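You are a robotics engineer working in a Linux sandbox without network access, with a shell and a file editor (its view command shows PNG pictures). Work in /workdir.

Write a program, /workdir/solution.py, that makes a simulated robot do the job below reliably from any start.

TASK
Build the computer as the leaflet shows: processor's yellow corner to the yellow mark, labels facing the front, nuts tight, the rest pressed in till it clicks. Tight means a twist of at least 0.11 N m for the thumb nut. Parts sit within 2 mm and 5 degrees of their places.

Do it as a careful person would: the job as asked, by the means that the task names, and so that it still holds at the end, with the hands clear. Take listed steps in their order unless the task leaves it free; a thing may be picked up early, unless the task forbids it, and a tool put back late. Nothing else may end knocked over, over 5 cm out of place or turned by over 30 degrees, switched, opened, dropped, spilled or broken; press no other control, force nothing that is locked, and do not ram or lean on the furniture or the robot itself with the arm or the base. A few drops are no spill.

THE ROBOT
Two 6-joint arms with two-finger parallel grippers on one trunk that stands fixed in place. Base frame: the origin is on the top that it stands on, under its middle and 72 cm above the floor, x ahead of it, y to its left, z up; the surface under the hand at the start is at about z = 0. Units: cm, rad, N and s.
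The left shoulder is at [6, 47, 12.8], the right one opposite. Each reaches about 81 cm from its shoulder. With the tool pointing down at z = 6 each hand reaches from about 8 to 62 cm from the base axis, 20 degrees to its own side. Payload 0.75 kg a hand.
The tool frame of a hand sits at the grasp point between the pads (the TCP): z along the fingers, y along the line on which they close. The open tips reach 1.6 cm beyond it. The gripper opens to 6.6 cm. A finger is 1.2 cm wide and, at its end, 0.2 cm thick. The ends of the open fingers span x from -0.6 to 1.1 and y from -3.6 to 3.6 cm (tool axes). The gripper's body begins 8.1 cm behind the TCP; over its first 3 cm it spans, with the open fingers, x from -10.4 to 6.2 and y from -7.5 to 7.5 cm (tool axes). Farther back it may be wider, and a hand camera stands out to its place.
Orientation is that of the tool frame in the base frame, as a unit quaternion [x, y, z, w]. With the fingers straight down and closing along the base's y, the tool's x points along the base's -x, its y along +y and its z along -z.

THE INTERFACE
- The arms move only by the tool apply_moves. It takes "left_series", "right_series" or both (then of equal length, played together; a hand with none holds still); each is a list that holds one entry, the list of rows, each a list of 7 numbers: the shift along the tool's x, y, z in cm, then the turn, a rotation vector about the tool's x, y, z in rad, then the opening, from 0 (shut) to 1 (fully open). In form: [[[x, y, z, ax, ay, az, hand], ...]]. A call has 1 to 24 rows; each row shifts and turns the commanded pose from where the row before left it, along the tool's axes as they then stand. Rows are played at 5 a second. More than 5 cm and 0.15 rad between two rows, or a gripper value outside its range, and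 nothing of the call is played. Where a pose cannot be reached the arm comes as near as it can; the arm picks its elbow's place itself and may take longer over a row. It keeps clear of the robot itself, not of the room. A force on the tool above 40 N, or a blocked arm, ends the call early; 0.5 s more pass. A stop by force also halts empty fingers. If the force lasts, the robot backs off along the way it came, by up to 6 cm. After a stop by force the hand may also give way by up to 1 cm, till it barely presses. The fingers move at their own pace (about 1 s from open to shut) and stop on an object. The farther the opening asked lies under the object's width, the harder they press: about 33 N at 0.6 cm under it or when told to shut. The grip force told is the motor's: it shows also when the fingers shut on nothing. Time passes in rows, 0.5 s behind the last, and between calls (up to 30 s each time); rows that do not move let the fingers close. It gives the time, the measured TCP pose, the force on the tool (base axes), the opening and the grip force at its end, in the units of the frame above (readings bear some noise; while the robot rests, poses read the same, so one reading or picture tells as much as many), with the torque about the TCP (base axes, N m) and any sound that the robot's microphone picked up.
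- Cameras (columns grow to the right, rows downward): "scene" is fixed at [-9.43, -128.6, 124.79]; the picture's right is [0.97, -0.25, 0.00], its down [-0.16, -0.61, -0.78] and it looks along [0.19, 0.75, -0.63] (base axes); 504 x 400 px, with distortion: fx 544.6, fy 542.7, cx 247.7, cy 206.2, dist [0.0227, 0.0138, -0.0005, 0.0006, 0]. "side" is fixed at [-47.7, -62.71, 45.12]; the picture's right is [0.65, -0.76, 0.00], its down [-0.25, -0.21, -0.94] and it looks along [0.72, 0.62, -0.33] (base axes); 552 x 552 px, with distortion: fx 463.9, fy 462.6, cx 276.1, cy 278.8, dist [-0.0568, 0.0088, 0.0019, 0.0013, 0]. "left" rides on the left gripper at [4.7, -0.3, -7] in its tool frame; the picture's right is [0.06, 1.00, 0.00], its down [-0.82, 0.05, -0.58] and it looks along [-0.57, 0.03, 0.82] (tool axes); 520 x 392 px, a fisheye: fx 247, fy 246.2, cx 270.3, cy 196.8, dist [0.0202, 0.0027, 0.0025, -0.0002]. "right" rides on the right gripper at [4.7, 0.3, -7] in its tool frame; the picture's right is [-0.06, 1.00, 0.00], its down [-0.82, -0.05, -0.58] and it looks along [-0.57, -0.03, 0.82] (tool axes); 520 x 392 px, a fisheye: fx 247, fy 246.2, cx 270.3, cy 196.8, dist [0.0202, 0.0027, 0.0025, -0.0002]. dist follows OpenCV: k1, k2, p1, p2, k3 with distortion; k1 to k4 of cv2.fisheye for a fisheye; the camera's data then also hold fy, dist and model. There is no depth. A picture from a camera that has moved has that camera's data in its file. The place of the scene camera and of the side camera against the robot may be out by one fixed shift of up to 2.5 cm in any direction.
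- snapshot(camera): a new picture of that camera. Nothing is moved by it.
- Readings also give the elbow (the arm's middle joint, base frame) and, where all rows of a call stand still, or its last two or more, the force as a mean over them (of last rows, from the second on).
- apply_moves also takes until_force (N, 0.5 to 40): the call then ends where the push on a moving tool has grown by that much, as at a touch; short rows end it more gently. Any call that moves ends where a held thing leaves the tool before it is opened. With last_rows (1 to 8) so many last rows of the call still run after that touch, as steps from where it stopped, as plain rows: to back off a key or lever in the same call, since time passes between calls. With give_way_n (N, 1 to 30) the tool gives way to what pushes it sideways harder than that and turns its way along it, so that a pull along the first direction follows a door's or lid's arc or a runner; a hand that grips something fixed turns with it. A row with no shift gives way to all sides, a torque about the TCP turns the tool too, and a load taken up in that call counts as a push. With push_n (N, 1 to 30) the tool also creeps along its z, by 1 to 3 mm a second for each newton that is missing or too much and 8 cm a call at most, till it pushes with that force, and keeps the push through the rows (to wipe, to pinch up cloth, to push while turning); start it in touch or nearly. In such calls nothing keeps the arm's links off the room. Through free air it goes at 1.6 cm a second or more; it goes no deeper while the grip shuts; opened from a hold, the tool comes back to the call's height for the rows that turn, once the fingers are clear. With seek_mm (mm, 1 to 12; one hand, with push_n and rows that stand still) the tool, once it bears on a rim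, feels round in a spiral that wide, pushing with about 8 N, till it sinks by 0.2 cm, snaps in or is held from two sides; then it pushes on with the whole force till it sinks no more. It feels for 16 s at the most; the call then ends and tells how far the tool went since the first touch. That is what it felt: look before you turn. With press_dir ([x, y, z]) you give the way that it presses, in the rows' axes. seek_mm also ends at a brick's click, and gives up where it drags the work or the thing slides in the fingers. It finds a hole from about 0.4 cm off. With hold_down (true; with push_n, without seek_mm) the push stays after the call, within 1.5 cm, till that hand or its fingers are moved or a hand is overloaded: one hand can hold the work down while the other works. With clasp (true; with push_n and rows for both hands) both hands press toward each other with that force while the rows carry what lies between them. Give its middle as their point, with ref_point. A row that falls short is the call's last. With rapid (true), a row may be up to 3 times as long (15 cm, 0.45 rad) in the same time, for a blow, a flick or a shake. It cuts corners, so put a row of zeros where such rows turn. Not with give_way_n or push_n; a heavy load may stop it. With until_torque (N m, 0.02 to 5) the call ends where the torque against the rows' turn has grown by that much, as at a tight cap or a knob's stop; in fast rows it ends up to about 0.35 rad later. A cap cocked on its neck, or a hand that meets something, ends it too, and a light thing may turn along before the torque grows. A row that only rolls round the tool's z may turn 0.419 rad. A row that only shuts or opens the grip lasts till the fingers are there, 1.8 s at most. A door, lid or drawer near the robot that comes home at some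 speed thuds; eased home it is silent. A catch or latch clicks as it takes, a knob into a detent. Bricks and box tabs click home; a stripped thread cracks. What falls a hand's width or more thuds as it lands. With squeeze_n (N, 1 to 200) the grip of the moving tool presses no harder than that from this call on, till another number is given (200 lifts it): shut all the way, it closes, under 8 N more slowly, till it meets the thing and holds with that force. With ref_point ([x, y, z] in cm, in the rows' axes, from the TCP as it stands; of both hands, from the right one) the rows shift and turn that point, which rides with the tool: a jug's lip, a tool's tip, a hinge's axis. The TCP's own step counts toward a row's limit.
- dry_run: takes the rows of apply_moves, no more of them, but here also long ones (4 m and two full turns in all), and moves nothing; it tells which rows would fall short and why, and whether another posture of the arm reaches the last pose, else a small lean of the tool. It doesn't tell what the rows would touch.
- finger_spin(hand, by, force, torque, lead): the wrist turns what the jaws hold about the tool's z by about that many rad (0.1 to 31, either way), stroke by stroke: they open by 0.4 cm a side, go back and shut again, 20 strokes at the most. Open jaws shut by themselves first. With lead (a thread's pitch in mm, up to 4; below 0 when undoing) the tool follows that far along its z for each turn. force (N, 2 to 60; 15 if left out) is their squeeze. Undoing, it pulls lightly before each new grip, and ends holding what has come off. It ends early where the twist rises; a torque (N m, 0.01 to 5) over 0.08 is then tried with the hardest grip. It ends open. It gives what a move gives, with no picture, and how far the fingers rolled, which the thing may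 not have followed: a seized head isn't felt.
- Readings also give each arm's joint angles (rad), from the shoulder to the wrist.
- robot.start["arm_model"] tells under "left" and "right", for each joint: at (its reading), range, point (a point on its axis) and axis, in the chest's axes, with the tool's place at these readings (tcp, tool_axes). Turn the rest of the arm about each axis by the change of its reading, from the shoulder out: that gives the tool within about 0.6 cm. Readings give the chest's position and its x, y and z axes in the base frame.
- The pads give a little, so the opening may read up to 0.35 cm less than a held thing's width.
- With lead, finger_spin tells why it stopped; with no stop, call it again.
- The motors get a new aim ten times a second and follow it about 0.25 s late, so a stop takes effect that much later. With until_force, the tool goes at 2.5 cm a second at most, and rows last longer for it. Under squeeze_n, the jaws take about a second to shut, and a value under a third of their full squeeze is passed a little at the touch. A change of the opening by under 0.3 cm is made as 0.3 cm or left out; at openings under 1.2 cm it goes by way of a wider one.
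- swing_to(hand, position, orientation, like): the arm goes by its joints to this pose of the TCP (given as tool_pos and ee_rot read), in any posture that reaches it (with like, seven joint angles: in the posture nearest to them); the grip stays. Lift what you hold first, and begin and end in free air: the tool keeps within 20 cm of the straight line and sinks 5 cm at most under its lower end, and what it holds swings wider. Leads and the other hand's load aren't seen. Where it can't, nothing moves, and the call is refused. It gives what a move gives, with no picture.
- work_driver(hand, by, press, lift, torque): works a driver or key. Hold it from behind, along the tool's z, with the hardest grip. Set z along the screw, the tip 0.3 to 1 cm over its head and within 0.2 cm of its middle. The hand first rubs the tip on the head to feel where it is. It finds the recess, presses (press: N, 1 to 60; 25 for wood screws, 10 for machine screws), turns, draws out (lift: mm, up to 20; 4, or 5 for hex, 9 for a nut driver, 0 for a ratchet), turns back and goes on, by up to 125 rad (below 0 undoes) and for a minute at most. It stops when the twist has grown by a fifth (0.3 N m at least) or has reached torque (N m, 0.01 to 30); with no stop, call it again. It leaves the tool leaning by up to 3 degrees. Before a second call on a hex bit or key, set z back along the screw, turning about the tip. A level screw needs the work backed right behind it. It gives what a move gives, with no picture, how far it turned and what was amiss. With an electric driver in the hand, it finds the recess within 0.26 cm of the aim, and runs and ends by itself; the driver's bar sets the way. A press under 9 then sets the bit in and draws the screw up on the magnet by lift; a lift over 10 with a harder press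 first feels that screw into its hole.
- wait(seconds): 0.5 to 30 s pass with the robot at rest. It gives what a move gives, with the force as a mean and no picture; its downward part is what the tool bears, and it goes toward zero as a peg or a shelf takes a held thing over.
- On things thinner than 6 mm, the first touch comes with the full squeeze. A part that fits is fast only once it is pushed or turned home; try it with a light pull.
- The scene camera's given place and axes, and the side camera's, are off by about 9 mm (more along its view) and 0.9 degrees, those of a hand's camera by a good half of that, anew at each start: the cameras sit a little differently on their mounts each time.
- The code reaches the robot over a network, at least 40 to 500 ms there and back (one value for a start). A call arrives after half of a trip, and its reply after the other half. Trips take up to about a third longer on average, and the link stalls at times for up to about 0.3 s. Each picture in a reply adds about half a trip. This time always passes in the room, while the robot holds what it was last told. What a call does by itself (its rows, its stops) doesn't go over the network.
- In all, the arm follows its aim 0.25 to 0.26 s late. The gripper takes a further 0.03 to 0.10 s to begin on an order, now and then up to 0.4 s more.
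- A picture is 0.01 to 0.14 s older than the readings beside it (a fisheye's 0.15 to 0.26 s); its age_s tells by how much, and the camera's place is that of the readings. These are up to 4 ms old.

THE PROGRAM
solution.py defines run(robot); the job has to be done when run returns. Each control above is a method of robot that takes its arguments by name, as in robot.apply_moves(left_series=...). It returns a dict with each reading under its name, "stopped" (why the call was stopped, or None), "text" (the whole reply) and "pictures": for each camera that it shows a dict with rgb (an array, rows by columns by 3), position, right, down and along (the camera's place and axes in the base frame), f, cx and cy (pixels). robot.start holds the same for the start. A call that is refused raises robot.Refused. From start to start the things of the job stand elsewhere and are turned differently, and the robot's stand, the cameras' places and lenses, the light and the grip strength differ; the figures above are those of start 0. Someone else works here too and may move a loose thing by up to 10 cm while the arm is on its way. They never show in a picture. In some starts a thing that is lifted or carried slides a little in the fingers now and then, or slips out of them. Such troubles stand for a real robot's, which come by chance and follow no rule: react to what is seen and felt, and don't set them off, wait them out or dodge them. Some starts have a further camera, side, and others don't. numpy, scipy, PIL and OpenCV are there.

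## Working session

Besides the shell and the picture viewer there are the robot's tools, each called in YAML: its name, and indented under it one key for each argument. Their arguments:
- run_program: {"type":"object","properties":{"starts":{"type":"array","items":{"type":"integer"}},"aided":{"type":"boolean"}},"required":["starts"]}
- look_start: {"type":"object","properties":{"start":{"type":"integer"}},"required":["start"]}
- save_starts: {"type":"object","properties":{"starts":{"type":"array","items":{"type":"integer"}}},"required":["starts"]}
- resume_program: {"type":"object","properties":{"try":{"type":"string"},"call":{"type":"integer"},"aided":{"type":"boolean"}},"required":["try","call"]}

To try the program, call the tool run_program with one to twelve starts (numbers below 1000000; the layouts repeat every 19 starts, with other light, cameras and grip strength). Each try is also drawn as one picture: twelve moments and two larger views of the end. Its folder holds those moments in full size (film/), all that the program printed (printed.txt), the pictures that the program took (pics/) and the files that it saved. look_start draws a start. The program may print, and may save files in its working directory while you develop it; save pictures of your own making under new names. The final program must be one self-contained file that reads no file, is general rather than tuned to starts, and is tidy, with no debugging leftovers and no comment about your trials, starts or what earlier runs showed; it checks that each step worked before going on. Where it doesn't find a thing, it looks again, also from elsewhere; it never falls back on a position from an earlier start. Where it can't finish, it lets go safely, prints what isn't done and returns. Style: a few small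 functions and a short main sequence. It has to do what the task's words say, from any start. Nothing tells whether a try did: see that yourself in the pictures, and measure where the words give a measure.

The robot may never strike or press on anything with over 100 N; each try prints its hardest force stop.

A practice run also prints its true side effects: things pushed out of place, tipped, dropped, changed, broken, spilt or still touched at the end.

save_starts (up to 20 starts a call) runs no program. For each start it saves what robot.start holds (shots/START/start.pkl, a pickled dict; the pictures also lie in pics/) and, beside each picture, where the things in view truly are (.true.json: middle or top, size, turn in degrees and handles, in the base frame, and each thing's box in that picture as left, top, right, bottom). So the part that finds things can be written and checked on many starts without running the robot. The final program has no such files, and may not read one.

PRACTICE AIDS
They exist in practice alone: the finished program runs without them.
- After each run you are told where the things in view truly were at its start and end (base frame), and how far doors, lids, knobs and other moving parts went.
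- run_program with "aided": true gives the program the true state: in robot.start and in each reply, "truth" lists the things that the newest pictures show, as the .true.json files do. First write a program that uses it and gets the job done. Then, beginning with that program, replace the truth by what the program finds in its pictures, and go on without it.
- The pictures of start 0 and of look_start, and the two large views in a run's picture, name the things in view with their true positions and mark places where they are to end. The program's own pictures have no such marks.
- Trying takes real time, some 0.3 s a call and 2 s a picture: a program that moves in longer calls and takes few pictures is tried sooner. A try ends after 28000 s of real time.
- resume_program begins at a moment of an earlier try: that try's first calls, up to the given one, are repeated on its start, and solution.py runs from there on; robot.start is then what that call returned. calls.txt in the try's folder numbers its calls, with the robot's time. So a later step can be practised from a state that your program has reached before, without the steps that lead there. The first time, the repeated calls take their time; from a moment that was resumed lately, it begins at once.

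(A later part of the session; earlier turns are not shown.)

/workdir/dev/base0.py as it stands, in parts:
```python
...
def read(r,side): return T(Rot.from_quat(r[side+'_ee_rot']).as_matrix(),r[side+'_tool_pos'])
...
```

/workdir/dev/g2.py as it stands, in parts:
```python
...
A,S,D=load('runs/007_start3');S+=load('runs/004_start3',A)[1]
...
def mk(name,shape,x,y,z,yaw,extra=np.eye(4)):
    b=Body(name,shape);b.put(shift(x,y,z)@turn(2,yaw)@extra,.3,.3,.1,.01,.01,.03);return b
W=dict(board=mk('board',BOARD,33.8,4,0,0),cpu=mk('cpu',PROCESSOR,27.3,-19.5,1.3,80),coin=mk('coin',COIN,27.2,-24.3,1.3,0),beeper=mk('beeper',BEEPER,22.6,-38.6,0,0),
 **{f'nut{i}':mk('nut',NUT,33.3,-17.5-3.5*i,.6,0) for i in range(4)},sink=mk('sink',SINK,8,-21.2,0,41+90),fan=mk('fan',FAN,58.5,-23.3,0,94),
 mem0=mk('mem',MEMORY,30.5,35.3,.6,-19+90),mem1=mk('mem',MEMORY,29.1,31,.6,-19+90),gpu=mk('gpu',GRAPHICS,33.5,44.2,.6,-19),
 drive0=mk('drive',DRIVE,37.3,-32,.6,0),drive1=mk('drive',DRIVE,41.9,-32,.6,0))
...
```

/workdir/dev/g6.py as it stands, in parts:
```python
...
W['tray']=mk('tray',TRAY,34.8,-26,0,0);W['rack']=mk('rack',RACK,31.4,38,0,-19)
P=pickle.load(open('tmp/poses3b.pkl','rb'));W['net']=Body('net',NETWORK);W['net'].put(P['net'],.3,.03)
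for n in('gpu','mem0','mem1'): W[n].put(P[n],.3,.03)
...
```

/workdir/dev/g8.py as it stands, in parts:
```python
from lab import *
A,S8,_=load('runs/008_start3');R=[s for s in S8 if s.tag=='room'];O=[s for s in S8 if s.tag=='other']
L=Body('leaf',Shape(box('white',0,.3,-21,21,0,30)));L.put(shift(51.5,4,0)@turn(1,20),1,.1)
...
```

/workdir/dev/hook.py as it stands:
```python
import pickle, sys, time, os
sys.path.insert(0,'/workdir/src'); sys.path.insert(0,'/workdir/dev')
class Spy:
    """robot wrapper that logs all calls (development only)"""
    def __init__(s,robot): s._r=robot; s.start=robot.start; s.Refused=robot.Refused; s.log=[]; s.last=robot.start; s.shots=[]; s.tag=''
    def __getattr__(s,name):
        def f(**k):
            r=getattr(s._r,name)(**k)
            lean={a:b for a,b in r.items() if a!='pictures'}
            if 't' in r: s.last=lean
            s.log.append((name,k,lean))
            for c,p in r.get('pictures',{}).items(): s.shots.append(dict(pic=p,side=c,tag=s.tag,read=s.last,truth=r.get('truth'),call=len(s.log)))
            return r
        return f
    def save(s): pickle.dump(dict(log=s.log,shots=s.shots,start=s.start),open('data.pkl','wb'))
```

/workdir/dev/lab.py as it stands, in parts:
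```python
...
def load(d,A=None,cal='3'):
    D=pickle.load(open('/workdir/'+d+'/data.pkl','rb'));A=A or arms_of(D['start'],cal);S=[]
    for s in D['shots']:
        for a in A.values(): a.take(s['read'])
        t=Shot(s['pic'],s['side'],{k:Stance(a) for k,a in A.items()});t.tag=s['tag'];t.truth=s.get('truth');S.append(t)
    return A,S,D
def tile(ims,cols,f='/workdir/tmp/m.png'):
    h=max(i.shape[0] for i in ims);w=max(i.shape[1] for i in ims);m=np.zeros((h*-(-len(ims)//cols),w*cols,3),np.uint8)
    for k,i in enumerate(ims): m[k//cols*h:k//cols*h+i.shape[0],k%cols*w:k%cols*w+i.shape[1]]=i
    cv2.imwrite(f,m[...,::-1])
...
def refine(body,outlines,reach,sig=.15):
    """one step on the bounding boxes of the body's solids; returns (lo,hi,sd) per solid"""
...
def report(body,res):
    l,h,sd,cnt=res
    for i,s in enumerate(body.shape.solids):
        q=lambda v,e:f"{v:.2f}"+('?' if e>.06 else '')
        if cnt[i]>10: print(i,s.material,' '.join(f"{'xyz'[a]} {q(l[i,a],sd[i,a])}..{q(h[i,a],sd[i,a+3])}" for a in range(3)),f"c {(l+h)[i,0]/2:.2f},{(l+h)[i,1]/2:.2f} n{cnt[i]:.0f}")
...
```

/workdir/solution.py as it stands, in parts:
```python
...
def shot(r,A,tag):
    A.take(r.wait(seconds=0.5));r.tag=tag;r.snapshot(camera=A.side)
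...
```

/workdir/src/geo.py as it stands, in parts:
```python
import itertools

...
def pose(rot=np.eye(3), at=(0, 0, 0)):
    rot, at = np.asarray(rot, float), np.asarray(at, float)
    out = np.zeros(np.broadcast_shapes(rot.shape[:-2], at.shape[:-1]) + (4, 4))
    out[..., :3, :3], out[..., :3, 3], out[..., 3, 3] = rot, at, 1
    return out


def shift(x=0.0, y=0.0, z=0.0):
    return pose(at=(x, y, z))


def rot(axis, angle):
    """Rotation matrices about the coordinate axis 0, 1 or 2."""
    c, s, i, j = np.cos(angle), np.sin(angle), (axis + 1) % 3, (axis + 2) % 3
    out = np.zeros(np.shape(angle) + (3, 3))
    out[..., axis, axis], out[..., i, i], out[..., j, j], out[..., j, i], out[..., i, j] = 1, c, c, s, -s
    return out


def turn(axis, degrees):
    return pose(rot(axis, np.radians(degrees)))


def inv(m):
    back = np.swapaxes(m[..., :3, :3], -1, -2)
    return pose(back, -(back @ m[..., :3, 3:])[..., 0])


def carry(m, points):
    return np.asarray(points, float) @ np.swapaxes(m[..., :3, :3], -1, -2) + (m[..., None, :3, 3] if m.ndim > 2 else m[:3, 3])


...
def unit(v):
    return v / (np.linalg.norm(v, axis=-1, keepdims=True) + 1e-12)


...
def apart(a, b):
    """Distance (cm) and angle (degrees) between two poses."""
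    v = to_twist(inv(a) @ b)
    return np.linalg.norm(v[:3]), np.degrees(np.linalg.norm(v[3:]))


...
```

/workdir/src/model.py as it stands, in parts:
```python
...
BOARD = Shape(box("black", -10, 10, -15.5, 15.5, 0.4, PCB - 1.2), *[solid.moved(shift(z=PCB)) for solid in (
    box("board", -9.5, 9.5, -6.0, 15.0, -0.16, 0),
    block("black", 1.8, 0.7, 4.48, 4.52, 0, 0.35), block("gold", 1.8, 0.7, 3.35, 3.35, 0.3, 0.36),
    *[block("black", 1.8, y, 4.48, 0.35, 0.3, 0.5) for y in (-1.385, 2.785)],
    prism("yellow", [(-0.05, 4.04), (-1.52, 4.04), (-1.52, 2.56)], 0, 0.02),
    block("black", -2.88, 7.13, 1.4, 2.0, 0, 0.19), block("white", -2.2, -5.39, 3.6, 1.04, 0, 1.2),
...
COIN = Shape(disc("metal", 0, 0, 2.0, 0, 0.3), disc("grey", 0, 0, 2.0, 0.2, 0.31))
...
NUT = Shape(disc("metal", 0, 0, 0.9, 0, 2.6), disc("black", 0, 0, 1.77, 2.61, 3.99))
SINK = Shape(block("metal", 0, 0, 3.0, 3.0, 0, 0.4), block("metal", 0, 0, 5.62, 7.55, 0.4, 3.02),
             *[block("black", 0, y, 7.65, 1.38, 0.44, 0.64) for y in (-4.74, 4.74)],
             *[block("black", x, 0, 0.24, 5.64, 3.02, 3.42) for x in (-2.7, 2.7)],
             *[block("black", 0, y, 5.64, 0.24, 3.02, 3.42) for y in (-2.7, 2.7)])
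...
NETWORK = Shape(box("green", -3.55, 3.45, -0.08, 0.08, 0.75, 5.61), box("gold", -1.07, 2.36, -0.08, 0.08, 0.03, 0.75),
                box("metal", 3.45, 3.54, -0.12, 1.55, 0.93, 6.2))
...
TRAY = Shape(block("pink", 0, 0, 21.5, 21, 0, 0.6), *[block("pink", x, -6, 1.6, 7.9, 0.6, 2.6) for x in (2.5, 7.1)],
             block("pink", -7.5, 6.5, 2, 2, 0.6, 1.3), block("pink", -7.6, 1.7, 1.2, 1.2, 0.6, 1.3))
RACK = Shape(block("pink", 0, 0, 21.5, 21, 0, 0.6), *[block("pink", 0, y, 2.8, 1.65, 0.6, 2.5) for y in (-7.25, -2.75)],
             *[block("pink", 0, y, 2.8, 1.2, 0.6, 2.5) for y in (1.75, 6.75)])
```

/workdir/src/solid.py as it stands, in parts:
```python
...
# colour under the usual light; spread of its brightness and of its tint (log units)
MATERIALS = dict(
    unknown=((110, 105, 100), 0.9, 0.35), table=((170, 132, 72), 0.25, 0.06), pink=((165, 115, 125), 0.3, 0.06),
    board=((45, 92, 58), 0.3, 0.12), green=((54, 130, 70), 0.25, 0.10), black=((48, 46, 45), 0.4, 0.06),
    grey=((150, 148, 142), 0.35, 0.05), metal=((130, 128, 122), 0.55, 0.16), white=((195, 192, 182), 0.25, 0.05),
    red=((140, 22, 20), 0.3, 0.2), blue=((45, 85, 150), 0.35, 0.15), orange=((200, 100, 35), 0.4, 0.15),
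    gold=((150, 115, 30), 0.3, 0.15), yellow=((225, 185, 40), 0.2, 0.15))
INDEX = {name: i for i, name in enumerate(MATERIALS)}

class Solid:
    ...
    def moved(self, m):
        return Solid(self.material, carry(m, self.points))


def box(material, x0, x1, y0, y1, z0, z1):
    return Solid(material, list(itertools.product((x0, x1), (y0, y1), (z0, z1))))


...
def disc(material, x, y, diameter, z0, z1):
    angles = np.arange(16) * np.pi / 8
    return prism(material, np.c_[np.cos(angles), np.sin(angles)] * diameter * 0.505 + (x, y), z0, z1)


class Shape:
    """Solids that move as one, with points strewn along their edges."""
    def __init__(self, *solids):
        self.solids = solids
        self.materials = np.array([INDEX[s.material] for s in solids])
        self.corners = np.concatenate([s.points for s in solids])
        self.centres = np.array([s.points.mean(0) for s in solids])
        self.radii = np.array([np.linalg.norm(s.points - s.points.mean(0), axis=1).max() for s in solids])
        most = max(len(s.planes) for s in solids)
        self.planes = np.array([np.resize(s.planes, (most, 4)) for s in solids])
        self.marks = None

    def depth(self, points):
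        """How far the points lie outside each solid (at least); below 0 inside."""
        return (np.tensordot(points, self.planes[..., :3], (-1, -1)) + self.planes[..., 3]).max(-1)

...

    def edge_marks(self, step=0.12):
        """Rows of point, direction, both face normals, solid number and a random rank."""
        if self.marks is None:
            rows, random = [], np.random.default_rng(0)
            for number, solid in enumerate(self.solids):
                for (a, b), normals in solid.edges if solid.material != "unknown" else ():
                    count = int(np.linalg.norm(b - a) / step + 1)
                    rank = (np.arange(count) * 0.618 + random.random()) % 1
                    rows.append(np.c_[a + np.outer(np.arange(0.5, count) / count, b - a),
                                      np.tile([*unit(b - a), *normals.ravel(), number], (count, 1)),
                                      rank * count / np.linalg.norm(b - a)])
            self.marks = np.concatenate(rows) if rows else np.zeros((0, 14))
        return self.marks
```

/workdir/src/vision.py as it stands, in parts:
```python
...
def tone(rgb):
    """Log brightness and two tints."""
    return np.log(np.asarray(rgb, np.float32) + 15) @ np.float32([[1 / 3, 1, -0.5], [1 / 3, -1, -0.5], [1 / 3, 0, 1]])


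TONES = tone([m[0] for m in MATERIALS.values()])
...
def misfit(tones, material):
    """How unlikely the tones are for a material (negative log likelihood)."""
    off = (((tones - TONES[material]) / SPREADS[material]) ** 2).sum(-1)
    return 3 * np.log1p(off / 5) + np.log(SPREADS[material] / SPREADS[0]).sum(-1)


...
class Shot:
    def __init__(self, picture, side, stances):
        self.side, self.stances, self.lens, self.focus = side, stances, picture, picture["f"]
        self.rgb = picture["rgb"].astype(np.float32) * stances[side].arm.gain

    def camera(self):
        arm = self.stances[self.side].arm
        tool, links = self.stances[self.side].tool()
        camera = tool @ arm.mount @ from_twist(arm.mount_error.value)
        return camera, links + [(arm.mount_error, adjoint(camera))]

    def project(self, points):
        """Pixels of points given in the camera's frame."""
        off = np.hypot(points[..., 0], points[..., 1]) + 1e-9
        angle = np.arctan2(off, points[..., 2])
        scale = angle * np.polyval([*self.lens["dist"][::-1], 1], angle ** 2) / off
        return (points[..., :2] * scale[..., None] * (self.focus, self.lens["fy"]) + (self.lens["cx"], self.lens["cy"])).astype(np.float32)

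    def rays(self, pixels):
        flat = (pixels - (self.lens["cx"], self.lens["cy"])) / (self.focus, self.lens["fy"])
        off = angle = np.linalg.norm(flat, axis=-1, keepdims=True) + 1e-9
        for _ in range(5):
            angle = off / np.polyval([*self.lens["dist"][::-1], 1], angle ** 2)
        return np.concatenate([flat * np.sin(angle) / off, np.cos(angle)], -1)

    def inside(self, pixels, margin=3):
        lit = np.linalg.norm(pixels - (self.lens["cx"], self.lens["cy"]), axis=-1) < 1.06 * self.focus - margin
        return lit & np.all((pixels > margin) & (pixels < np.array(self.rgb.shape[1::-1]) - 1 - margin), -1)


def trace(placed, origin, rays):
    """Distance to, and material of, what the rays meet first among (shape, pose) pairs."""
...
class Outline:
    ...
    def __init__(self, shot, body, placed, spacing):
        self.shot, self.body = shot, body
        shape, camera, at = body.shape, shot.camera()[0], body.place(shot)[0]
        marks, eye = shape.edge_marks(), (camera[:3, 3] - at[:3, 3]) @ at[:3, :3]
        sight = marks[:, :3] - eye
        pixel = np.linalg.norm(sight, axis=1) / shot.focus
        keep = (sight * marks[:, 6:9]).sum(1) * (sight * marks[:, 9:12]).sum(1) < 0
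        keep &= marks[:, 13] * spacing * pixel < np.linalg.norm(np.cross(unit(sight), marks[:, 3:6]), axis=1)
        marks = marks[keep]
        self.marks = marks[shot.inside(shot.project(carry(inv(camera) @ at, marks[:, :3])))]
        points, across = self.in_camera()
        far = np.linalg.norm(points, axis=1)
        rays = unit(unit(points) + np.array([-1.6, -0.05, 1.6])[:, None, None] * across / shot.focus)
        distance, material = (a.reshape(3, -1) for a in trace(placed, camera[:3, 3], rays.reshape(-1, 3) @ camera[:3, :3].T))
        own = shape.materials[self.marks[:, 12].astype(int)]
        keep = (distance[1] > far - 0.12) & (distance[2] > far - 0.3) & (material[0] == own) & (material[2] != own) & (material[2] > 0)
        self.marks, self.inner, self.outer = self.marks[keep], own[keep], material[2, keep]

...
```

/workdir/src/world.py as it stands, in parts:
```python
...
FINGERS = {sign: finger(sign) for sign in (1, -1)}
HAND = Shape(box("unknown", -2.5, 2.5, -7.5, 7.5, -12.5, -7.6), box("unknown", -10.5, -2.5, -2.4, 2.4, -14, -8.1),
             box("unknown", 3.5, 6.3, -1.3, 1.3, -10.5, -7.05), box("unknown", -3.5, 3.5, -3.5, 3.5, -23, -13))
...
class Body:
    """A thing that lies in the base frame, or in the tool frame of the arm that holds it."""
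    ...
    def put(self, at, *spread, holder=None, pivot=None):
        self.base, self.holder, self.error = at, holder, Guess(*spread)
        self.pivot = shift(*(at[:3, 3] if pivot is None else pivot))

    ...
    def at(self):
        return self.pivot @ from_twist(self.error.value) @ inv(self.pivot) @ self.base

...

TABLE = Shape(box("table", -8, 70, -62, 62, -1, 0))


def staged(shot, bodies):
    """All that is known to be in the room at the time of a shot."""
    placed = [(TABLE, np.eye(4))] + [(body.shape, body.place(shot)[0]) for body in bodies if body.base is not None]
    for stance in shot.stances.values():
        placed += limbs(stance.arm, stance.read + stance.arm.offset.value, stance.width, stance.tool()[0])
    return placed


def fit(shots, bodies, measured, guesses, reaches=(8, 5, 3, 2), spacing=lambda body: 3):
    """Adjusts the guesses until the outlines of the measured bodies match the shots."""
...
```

View /workdir/tmp/m.png

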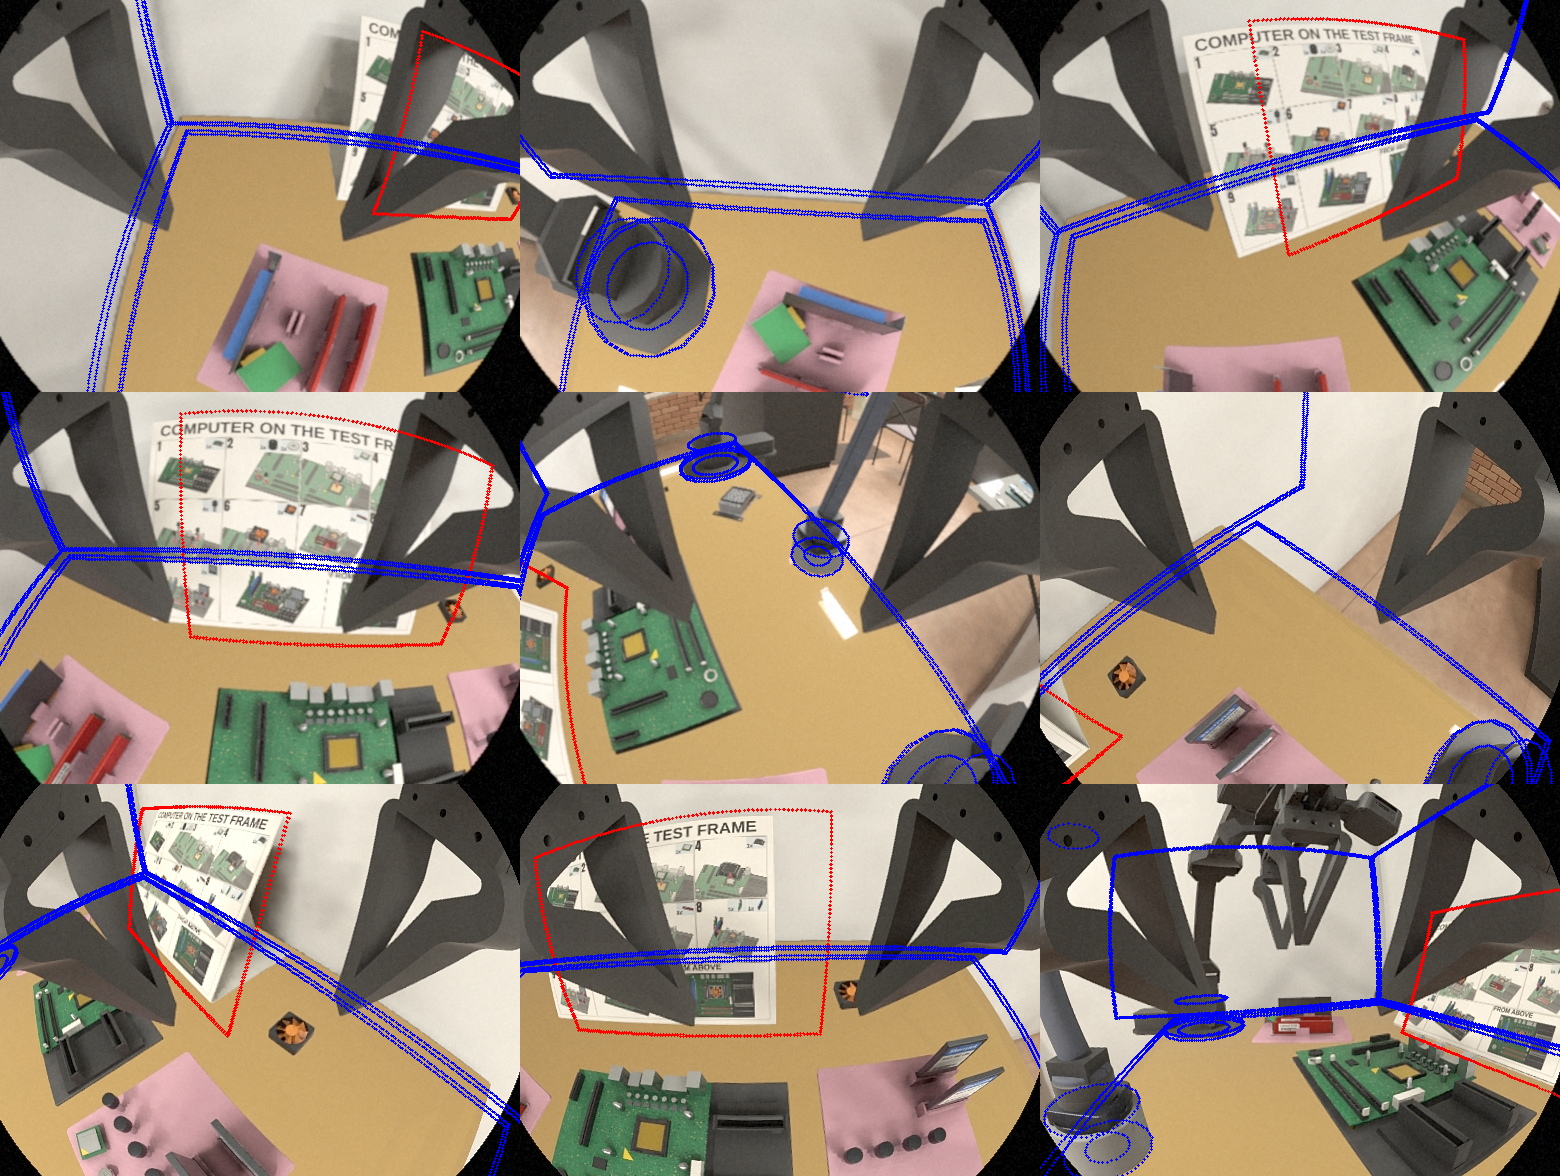

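```bash
cd /workdir; cat > dev/g9.py <<'E'
from lab import *
import world
A,S8,_=load('runs/008_start3');R=[s for s in S8 if s.tag=='room']+[s for s in S8 if s.tag=='other'][:2]
world.TABLE=Shape(box('unknown',0,1,0,1,-9,-8))
L=Body('leaf',Shape(box('white',0,.3,-21,21,0,30)));L.put(shift(53.8,10,0)@turn(1,20),2,2,.1,.001,.1,.01)
room=Body('room',Shape(box("table", -6, 75, -57.5, 64, -1, 0),box('white',-60,80,66,67,-30,60),box('white',77,78,-120,66,-30,60)));room.put(np.eye(4),1,1)
for reach in(14,12,10,8,6,5,4,3,3):
    o,_=fit(R,[L,room],[L,room],[L.error],(reach,),lambda b:4);r1=refine(L,o,reach,.5);r2=refine(room,o,reach,.5)
print(L.at.round(2));report(L,r1);report(room,r2)
E
python3 dev/g9.py
cat > dev/g10.py <<'E'
from g2 import *
W['tray']=mk('tray',TRAY,34.8,-26,0,0);W['rack']=mk('rack',RACK,31.4,38,0,-19)
P=pickle.load(open('tmp/poses3b.pkl','rb'));W['net']=Body('net',NETWORK);W['net'].put(P['net'],.3,.03)
for n in('gpu','mem0','mem1'): W[n].put(P[n],.3,.03)
bodies=list(W.values());acc={}
fit([s for s in S if s.tag in('net','gpu','mem')][::3],bodies,[W[n] for n in('gpu','mem0','mem1','net')],[W[n].error for n in('gpu','mem0','mem1','net')])
px=np.stack(np.meshgrid(np.arange(0,520,3),np.arange(0,392,3)),-1)
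for s in S[:-90:2]+S[-90::6]:
    C=s.camera()[0];r=s.rays(px.reshape(-1,2))@C[:3,:3].T;d,m=trace(staged(s,bodies),C[:3,3],r);m=m.reshape(px.shape[:2]).astype(np.uint8);k=np.ones((3,3),np.uint8)
    ok=(cv2.erode(m,k)==cv2.dilate(m,k))&s.inside(px)&(d.reshape(m.shape)<35);rgb=s.rgb[px[...,1],px[...,0]]
    for i in np.unique(m[ok]): x=rgb[ok&(m==i)];acc.setdefault((i,s.side),[]).append(x[np.random.permutation(len(x))[:300]])
for (i,sd),x in sorted(acc.items()):
    x=np.concatenate(x);t=tone(x);q=np.percentile(t,[5,50,95],axis=0)
    print(list(MATERIALS)[i],sd[0],len(x),np.median(x,0).round(),'lo',(q[0]-q[1]).round(2),'hi',(q[2]-q[1]).round(2))
E
python3 dev/g10.py
```

```text
[[ 8.700e-01  1.000e-02  4.900e-01  5.368e+01]
 [-1.000e-02  1.000e+00 -0.000e+00  1.060e+01]
 [-4.900e-01 -0.000e+00  8.700e-01  3.000e-02]
 [ 0.000e+00  0.000e+00  0.000e+00  1.000e+00]]
0 white x -0.19?..-0.07? y -21.13..21.12 z 0.13..30.00? c -0.13,-0.01 n411
0 table x -4.98?..74.96? y -56.04?..64.23 z -1.00?..0.07? c 34.99,4.10 n714
unknown l 14700 [36. 33. 30.] lo [-0.43 -0.05 -0.2 ] hi [1.43 0.17 0.05]
unknown r 15900 [41. 37. 32.] lo [-0.43 -0.05 -0.22] hi [1.49 0.17 0.05]
table l 14700 [162. 122.  68.] lo [-0.15 -0.2  -0.04] hi [0.23 0.02 0.52]
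table r 15900 [188. 144.  78.] lo [-0.13 -0.04 -0.03] hi [0.11 0.02 0.16]
pink l 11347 [148.  99. 105.] lo [-0.76 -0.03 -0.03] hi [0.3  0.03 0.02]
pink r 12335 [182. 125. 129.] lo [-0.51 -0.03 -0.04] hi [0.23 0.04 0.02]
board l 9429 [49. 93. 59.] lo [-0.29 -0.14 -0.07] hi [0.42 0.34 0.04]
board r 4942 [47. 91. 55.] lo [-0.33 -0.14 -0.06] hi [0.28 0.22 0.04]
green l 4354 [ 49. 115.  62.] lo [-0.26 -0.11 -0.04] hi [0.19 0.21 0.03]
green r 392 [45. 80. 51.] lo [-0.22 -0.17 -0.04] hi [0.8  0.34 0.04]
black l 14700 [34. 31. 28.] lo [-0.6  -0.08 -0.07] hi [0.42 0.14 0.06]
black r 15900 [42. 38. 34.] lo [-0.63 -0.06 -0.09] hi [0.49 0.14 0.07]
grey l 22 [124. 118. 112.] lo [-0.18 -0.02 -0.02] hi [0.07 0.02 0.02]
grey r 3334 [156. 152. 140.] lo [-0.55 -0.03 -0.05] hi [0.49 0.03 0.08]
metal l 5920 [92. 88. 82.] lo [-0.75 -0.45 -0.06] hi [0.55 0.12 0.06]
metal r 6507 [107.  89.  86.] lo [-0.92 -0.27 -0.08] hi [0.48 0.32 0.06]
white l 1586 [124. 114. 107.] lo [-0.73 -0.08 -0.07] hi [0.67 0.06 0.03]
white r 3531 [169. 159. 141.] lo [-0.73 -0.03 -0.04] hi [0.36 0.05 0.04]
red l 7028 [95. 16. 13.] lo [-0.3  -0.36 -0.14] hi [0.55 0.23 0.26]
blue l 2050 [43. 60. 86.] lo [-0.76 -0.16 -0.54] hi [0.3  0.3  0.15]
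blue r 1176 [ 56.  88. 140.] lo [-0.35 -0.15 -0.55] hi [0.76 0.33 0.13]
orange r 273 [172.  90.  39.] lo [-0.09 -0.03 -0.07] hi [0.26 0.03 0.17]
gold l 2979 [150. 115.  40.] lo [-0.52 -0.05 -0.06] hi [0.33 0.1  0.84]
gold r 658 [158. 121.  44.] lo [-0.15 -0.03 -0.09] hi [0.1  0.02 0.27]
yellow l 119 [224. 182.  43.] lo [-0.12 -0.01 -0.19] hi [0.1  0.01 0.21]
yellow r 43 [249. 207.  48.] lo [-0.26 -0.03 -0.33] hi [0.06 0.03 0.09]
```

```bash
cd /workdir; python3 - <<'E'
s=open('src/solid.py').read()
a=s.index('MATERIALS = dict(');b=s.index('INDEX =')
s=s[:a]+'''MATERIALS = dict(
    unknown=((110, 105, 100), 0.9, 0.35), table=((165, 126, 68), 0.25, 0.05), pink=((150, 102, 107), 0.33, 0.04),
    board=((46, 90, 56), 0.28, 0.10), green=((50, 115, 63), 0.25, 0.09), black=((38, 35, 31), 0.36, 0.05),
    grey=((145, 140, 130), 0.36, 0.04), metal=((100, 92, 84), 0.55, 0.13), white=((160, 152, 138), 0.45, 0.04),
    red=((105, 18, 15), 0.3, 0.16), blue=((48, 75, 120), 0.4, 0.18), orange=((165, 85, 36), 0.3, 0.08),
    gold=((145, 110, 38), 0.3, 0.10), yellow=((225, 185, 43), 0.2, 0.12))
'''+s[b:]
s=s.replace('''        self.marks = None

''','''        self.low, self.high = self.corners.min(0), self.corners.max(0)
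        self.middle = (self.low + self.high) / 2

''')
a=s.index('    def edge_marks')
s=s[:a]+'''    @functools.cached_property
    def marks(self):
        """Points along the edges: place, direction, both face normals, solid number and a rank for thinning."""
        rows, random = [np.zeros((0, 14))], np.random.default_rng(0)
        for number, solid in enumerate(self.solids):
            for (a, b), normals in solid.edges if solid.material != "unknown" else ():
                length = np.linalg.norm(b - a)
                count = int(min(length / 0.12 + 1, 150))
                rows.append(np.c_[a + np.outer(np.arange(0.5, count) / count, b - a),
                                  np.tile([*unit(b - a), *normals.ravel(), number], (count, 1)),
                                  (np.arange(count) * 0.618 + random.random()) % 1 * count / length])
        return np.concatenate(rows)

    @functools.cached_property
    def skin(self):
        """Points spread evenly over the open surface: places, normals times area, materials."""
        hulls = [ConvexHull(solid.points) for solid in self.solids]
        corners = np.concatenate([hull.points[hull.simplices] for hull in hulls])
        normals = np.concatenate([hull.equations[:, :3] for hull in hulls])
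        materials = np.repeat(self.materials, [len(hull.simplices) for hull in hulls])
        areas = np.linalg.norm(np.cross(corners[:, 1] - corners[:, 0], corners[:, 2] - corners[:, 0]), axis=1) / 2
        weights = areas / np.sqrt(np.bincount(materials, areas)[materials])
        count = 420
        face = np.searchsorted(np.cumsum(weights) / weights.sum(), np.arange(0.5, count) / count)
        mix = np.outer(np.arange(count), (0.7549, 0.5698)) % 1
        mix = np.where(mix.sum(1, keepdims=True) > 1, 1 - mix, mix)
        points = (np.c_[mix, 1 - mix.sum(1)][..., None] * corners[face]).sum(1)
        free = self.depth(points + np.multiply.outer((0.004, 0.3, 0.7, 1.1), normals[face])).min((0, 2)) > 0
        share = areas[face] / weights[face] * weights.sum() / count
        return points[free], (normals[face] * share[:, None])[free], materials[face][free]

    def frame_points(self, step):
        """Points along all edges, about step apart."""
        points = np.concatenate([np.linspace(a, b, int(np.linalg.norm(b - a) / step) + 2) for s in self.solids for (a, b), _ in s.edges])
        return points[np.unique(np.round(points / step * 1.6), axis=0, return_index=True)[1]]
'''
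open('src/solid.py','w').write(s)
g=open('src/geo.py').read().replace('import itertools','import functools\nimport itertools');open('src/geo.py','w').write(g)
v=open('src/vision.py').read().replace('shape.edge_marks()','shape.marks')
v=v.replace('''        self.rgb = picture["rgb"].astype(np.float32) * stances[side].arm.gain
''','''        arm, sample = stances[side].arm, picture["rgb"][::6, ::6].reshape(-1, 3)
        for tolerance in (0.25, 0.12):
            table = np.linalg.norm((tone(sample * arm.gain) - TONES[INDEX["table"]])[:, 1:], axis=1) < tolerance
            if table.mean() > 0.1:
                arm.gain = np.sqrt(arm.gain * MATERIALS["table"][0] / np.median(sample[table], 0)).astype(np.float32)
        self.rgb = picture["rgb"] * arm.gain
''')
open('src/vision.py','w').write(v)
m=open('src/model.py').read()
m+='''DESK = Shape(box("table", -38.8, 41.2, -60, 60, -3, 0), box("unknown", -60, 44, 60.5, 75, -3, 90), box("unknown", 42, 55, -90, 75, -3, 90))
LEAFLET = Shape(*[solid.moved(turn(1, 30)) for solid in (box("white", 0, 0.2, -21.1, 21.1, 0, 30), box("unknown", -0.02, 0.1, -20, 20, 1.2, 28.5))],
                box("unknown", 1, 18, -21, 21, 0, 0.3))
STAND = Shape(*[disc("unknown", 6, y, wide, 0, top) for y in (47, -47) for wide, top in ((23, 1.2), (16, 17))],
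              *[box("unknown", -15, 0, y - 6, y + 6, 0, 9) for y in (47, -47)],
              disc("unknown", 0, 0, 12, 0, 14), box("unknown", -15, 3, -3.5, 3.5, 0, 90))
'''
open('src/model.py','w').write(m)
w=open('src/world.py').read()
w=w.replace('''TABLE = Shape(box("table", -8, 70, -62, 62, -1, 0))


''','').replace("[(TABLE, np.eye(4))] + [(body","[(body")
open('src/world.py','w').write(w)
E
cat > src/search.py <<'E'
from world import *


# ---------------------------------------------------------------- finding a shape by its colours

CUBE = pose(Rotation.create_group("O").as_matrix())
RANDOM = np.random.default_rng(1)


class Evidence:
    """How much better each material explains each pixel of a shot than the things already known do."""

    def __init__(self, shot, placed):
        self.shot, self.camera = shot, shot.camera()[0]
        tones = tone(cv2.resize(shot.rgb, None, fx=0.5, fy=0.5, interpolation=cv2.INTER_AREA))
        pixels = np.stack(np.mgrid[:tones.shape[0], :tones.shape[1]][::-1], -1) * 2 + 0.5
        self.rays = shot.rays(pixels).reshape(-1, 3) @ self.camera[:3, :3].T
        self.misfits = np.stack([misfit(tones, m) for m in INDEX.values()])
        self.misfits[:, shot.lens["rgb"][::2, ::2].min(-1) > 240] = 0
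        self.distance, self.material = np.where(shot.inside(pixels), np.inf, -1), np.zeros(pixels.shape[:2], int)
        self.add(placed)

    def add(self, placed):
        distance, material = (a.reshape(self.distance.shape) for a in trace(placed, self.camera[:3, 3], self.rays))
        self.material = np.where(distance < self.distance, material, self.material)
        self.distance = np.minimum(distance, self.distance)
        known = np.concatenate([self.misfits.min(0, keepdims=True), self.misfits[1:]])
        around = [np.roll(self.material, step, (0, 1)) for step in ((0, 0), (1, 1), (-1, 1), (1, -1), (-1, -1))]
        self.gains = np.clip(np.take_along_axis(known, np.array(around), 0).min(0) - self.misfits, -3, 3)

    def at(self, points):
        """Row and column of points (camera frame), and whether nothing known hides them."""
        column, row = np.moveaxis(self.shot.project(points) / 2 + 0.25, -1, 0).astype(int)
        row, column = row.clip(0, self.distance.shape[0] - 1), column.clip(0, self.distance.shape[1] - 1)
        return row, column, np.sqrt(np.einsum("...i,...i", points, points)) < self.distance[row, column] + 0.4


def support(evidence, shape, poses):
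    """For each pose, the evidence summed over the surface in view, and that surface (cm2)."""
    points, normals, materials = shape.skin
    total = area = np.zeros(len(poses))
    for view in evidence:
        m = inv(view.camera) @ poses
        there = carry(m, points).astype(np.float32)
        row, column, seen = view.at(there)
        facing = (inv(m)[:, :3, 3] @ normals.T - (points * normals).sum(1)).clip(0) * seen / np.sqrt(np.einsum("...i,...i", there, there))
        total, area = total + (facing * view.gains[materials, row, column]).sum(1), area + facing.sum(1)
    return total, area


def jiggled(shape, poses, move, twist):
    """Random poses near the given ones: mostly shifted sideways and turned about the upright."""
    size = np.exp(RANDOM.uniform(-1.5, 0.5, (2, len(poses), 1)))
    turns = Rotation.from_rotvec(RANDOM.normal(size=(len(poses), 3)) * (0.5, 0.5, 1) * twist * size[0]).as_matrix()
    middles = carry(poses, shape.middle[None])[:, 0] + RANDOM.normal(size=(len(poses), 3)) * (1, 1, 0.5) * move * size[1]
    return pose(turns @ poses[:, :3, :3], middles) @ shift(*-shape.middle)


def climb(evidence, shape, poses, move, twist, rounds=9):
    """Improves the poses by random trials, dropping the weak ones; gives the best."""
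    scores = support(evidence, shape, poses)[0]
    for done in np.linspace(0, 1, rounds):
        keep = np.argsort(-scores)[:int(20 - 17 * done)]
        trials = jiggled(shape, np.repeat(poses[keep], 120 // len(keep), 0), move * 0.25 ** done, twist * 0.25 ** done)
        trials = np.concatenate([poses[keep, None], trials.reshape(len(keep), -1, 4, 4)], 1)
        scores = support(evidence, shape, trials.reshape(-1, 4, 4))[0].reshape(len(keep), -1)
        poses, scores = trials[np.arange(len(keep)), scores.argmax(1)], scores.max(1)
    return poses[scores.argmax()]


def seeing(evidence, point, count=4):
    """The nearest views in which a point is in sight."""
    sights = [(view, carry(inv(view.camera), point + np.r_[np.eye(3), -np.eye(3)[:2]])) for view in evidence]
    ranked = sorted([(np.linalg.norm(p[0]) / view.at(p)[2].mean(), i) for i, (view, p) in enumerate(sights) if view.at(p)[2].any()])
    return [evidence[i] for _, i in ranked[:count]]


def seeds(evidence, shape, ground, count):
    """Places where the colours of a shape show and nothing known explains them."""
    step = float(np.clip(np.median(shape.high - shape.low) / 5, 0.3, 1.5))
    grid = np.stack(np.meshgrid(np.arange(-3, 70, step), np.arange(-58, 62, step), 0, indexing="ij"), -1)[:, :, 0]
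    grid[..., 2] = ground.height(grid) + np.clip((shape.high - shape.low).min() / 2, 0.2, 1.5)
    materials, total, views = np.unique(shape.skin[2]), 0, 0.7
    share = np.bincount(shape.skin[2], np.linalg.norm(shape.skin[1], axis=1))[materials]
    for view in evidence:
        there = carry(inv(view.camera), grid.reshape(-1, 3)).reshape(grid.shape)
        row, column, seen = view.at(there)
        seen = seen * (np.linalg.norm(there, axis=-1) < 60) * (grid[..., 2] < 8)
        gains = view.gains[materials[share > 0.15 * share.sum()]].max(0)
        total, views = total + seen * gains[row, column].clip(-1), views + seen
    heat, found = cv2.GaussianBlur(total / views, (0, 0), np.median(shape.high - shape.low) / step / 3.5), []
    while len(found) < count and heat.max() > 0.1:
        found.append(grid[np.unravel_index(heat.argmax(), heat.shape)])
        heat[np.linalg.norm((grid - found[-1])[..., :2], axis=-1) < np.linalg.norm(shape.high - shape.low) * 0.5] = 0
    return found


def scattered(shape, point, ground, lies, count=500):
    """Random poses of a shape that rests about a point on one of the ways it may lie."""
    poses = pose(rot(2, RANDOM.uniform(0, 2 * np.pi, count))) @ lies[RANDOM.integers(len(lies), size=count)] @ shift(*-shape.middle)
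    poses[:, :3, 3] += point + RANDOM.normal(size=(count, 3)) * np.linalg.norm(shape.high - shape.low) / 8
    floor = np.where(RANDOM.random(count) < 0.7, np.median(ground.height(poses[:, :3, 3])), RANDOM.uniform(0, 3, count))
    poses[:, 2, 3] += floor - carry(poses, shape.frame_points(9))[..., 2].min(1)
    return poses


def match(evidence, shape, poses, move, twist, flips=True):
    """The best pose that climbing from the given ones finds; its score for a view, and its mean evidence."""
    evidence = seeing(evidence, np.median(carry(poses, shape.middle[None])[:, 0], 0))
    best = climb(evidence, shape, poses, move, twist)
    if flips:
        size = shape.high - shape.low
        alike = CUBE[np.abs(np.abs(CUBE[:, :3, :3]) @ size - size).max(1) < 0.35 * size.max()]
        best = climb(evidence, shape, best @ shift(*shape.middle) @ alike @ shift(*-shape.middle), move, twist / 2)
    total, area = (a[0] for a in support(evidence, shape, best[None]))
    return best, total / (len(evidence) + 0.7), total / (area + 1e-6)
E
cat > src/space.py <<'E'
from search import *


# ---------------------------------------------------------------- free space

class Ground:
    """The height of everything in the room, as it is and widened by several radii."""
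    CELL, CORNER, SIZE, RADII = 0.15, np.array([-16.0, -76.0]), (660, 1010), (0, 0.15, 0.3, 0.6, 1.05, 1.8, 3.0)

    def __init__(self, placed):
        self.maps = [np.zeros(self.SIZE, np.float32)]
        for shape, at in placed:
            for solid in shape.solids:
                self.paint(carry(at, solid.points), solid.planes @ inv(at))
        for grow in np.round(np.diff(self.RADII) / self.CELL).astype(int):
            self.maps.append(cv2.dilate(self.maps[-1], cv2.getStructuringElement(cv2.MORPH_ELLIPSE, (2 * grow + 1,) * 2)))
        self.maps = np.stack(self.maps, -1)

    def paint(self, points, planes):
        cells = np.round((points[:, :2] - self.CORNER) / self.CELL).astype(np.int32)
        low, high = cells.min(0).clip(0), np.minimum(cells.max(0) + 1, self.SIZE)
        if np.all(high > low) and points[:, 2].max() > 0:
            mask = cv2.fillConvexPoly(np.zeros(high - low, np.uint8), cv2.convexHull((cells - low)[:, ::-1].astype(np.int32)), 1)
            x, y = np.ogrid[low[0]:high[0], low[1]:high[1]]
            top = np.full(mask.shape, points[:, 2].max())
            for a, b, c, d in planes[planes[:, 2] > 0.4]:
                top = np.minimum(top, -(a * (x * self.CELL + self.CORNER[0]) + b * (y * self.CELL + self.CORNER[1]) + d) / c)
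            self.maps[0][x, y] = np.maximum(self.maps[0][x, y], top * mask)

    def heights(self, points):
        cells = np.round((points[..., :2] - self.CORNER) / self.CELL).astype(int).clip(0, np.array(self.SIZE) - 1)
        return self.maps[cells[..., 0], cells[..., 1]]

    def height(self, points):
        return self.heights(points)[..., 0]

    def room(self, points):
        """About how far points are from things, with height counting threefold; below 0 inside."""
        above = (points[..., 2:].astype(np.float32) - self.heights(points)) * 3
        side = np.hypot(np.float32((0,) + self.RADII[:-1]), above.clip(0)).min(-1).clip(None, self.RADII[-1])
        return np.where(above[..., 0] < 0, above[..., 0] / 3, side)


FINGER_POINTS = np.r_[Shape(FINGERS[1].solids[0]).frame_points(0.6), Shape(*FINGERS[1].solids[1:]).frame_points(2.4)]
HAND_POINTS = np.r_[FINGER_POINTS, FINGER_POINTS * (1, -1, 1), HAND.frame_points(3.2)]
HAND_SIDES = np.outer(np.r_[np.repeat((0.5, -0.5), len(FINGER_POINTS)), np.zeros(len(HAND_POINTS) - 2 * len(FINGER_POINTS))], Y)
HAND_PADS = np.clip(0.13 * (0.6 - HAND_POINTS[:, 2]), 0, 1.3)
TIP = np.array([0.34, 0, 1.6])


def hand_points(tools, width):
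    return (HAND_POINTS + np.multiply.outer(width, HAND_SIDES)) @ np.swapaxes(tools[..., :3, :3], -1, -2) + tools[..., None, :3, 3]


def outside(placed, points):
    """How far points are outside all of some (shape, pose) pairs, at least."""
    return np.min([shape.depth(carry(inv(at), points).astype(np.float32)).min(-1) for shape, at in placed], 0)
E
python3 -c "
import sys,time;sys.path.insert(0,'src');t=time.time()
from space import *
print(time.time()-t,len(HAND_POINTS),len(FINGER_POINTS),[len(s.skin[0]) for s in (BOARD,NUT,NETWORK,SINK,COIN)])
t=time.time();g=Ground([(BOARD,shift(33,4,0)),(DESK,shift(33,4,0)),(LEAFLET,shift(53,10,0)),(STAND,np.eye(4))]);print(time.time()-t)"
```

```text
0.3595895767211914 250 79 [234, 394, 408, 367, 245]
0.03487801551818848
```

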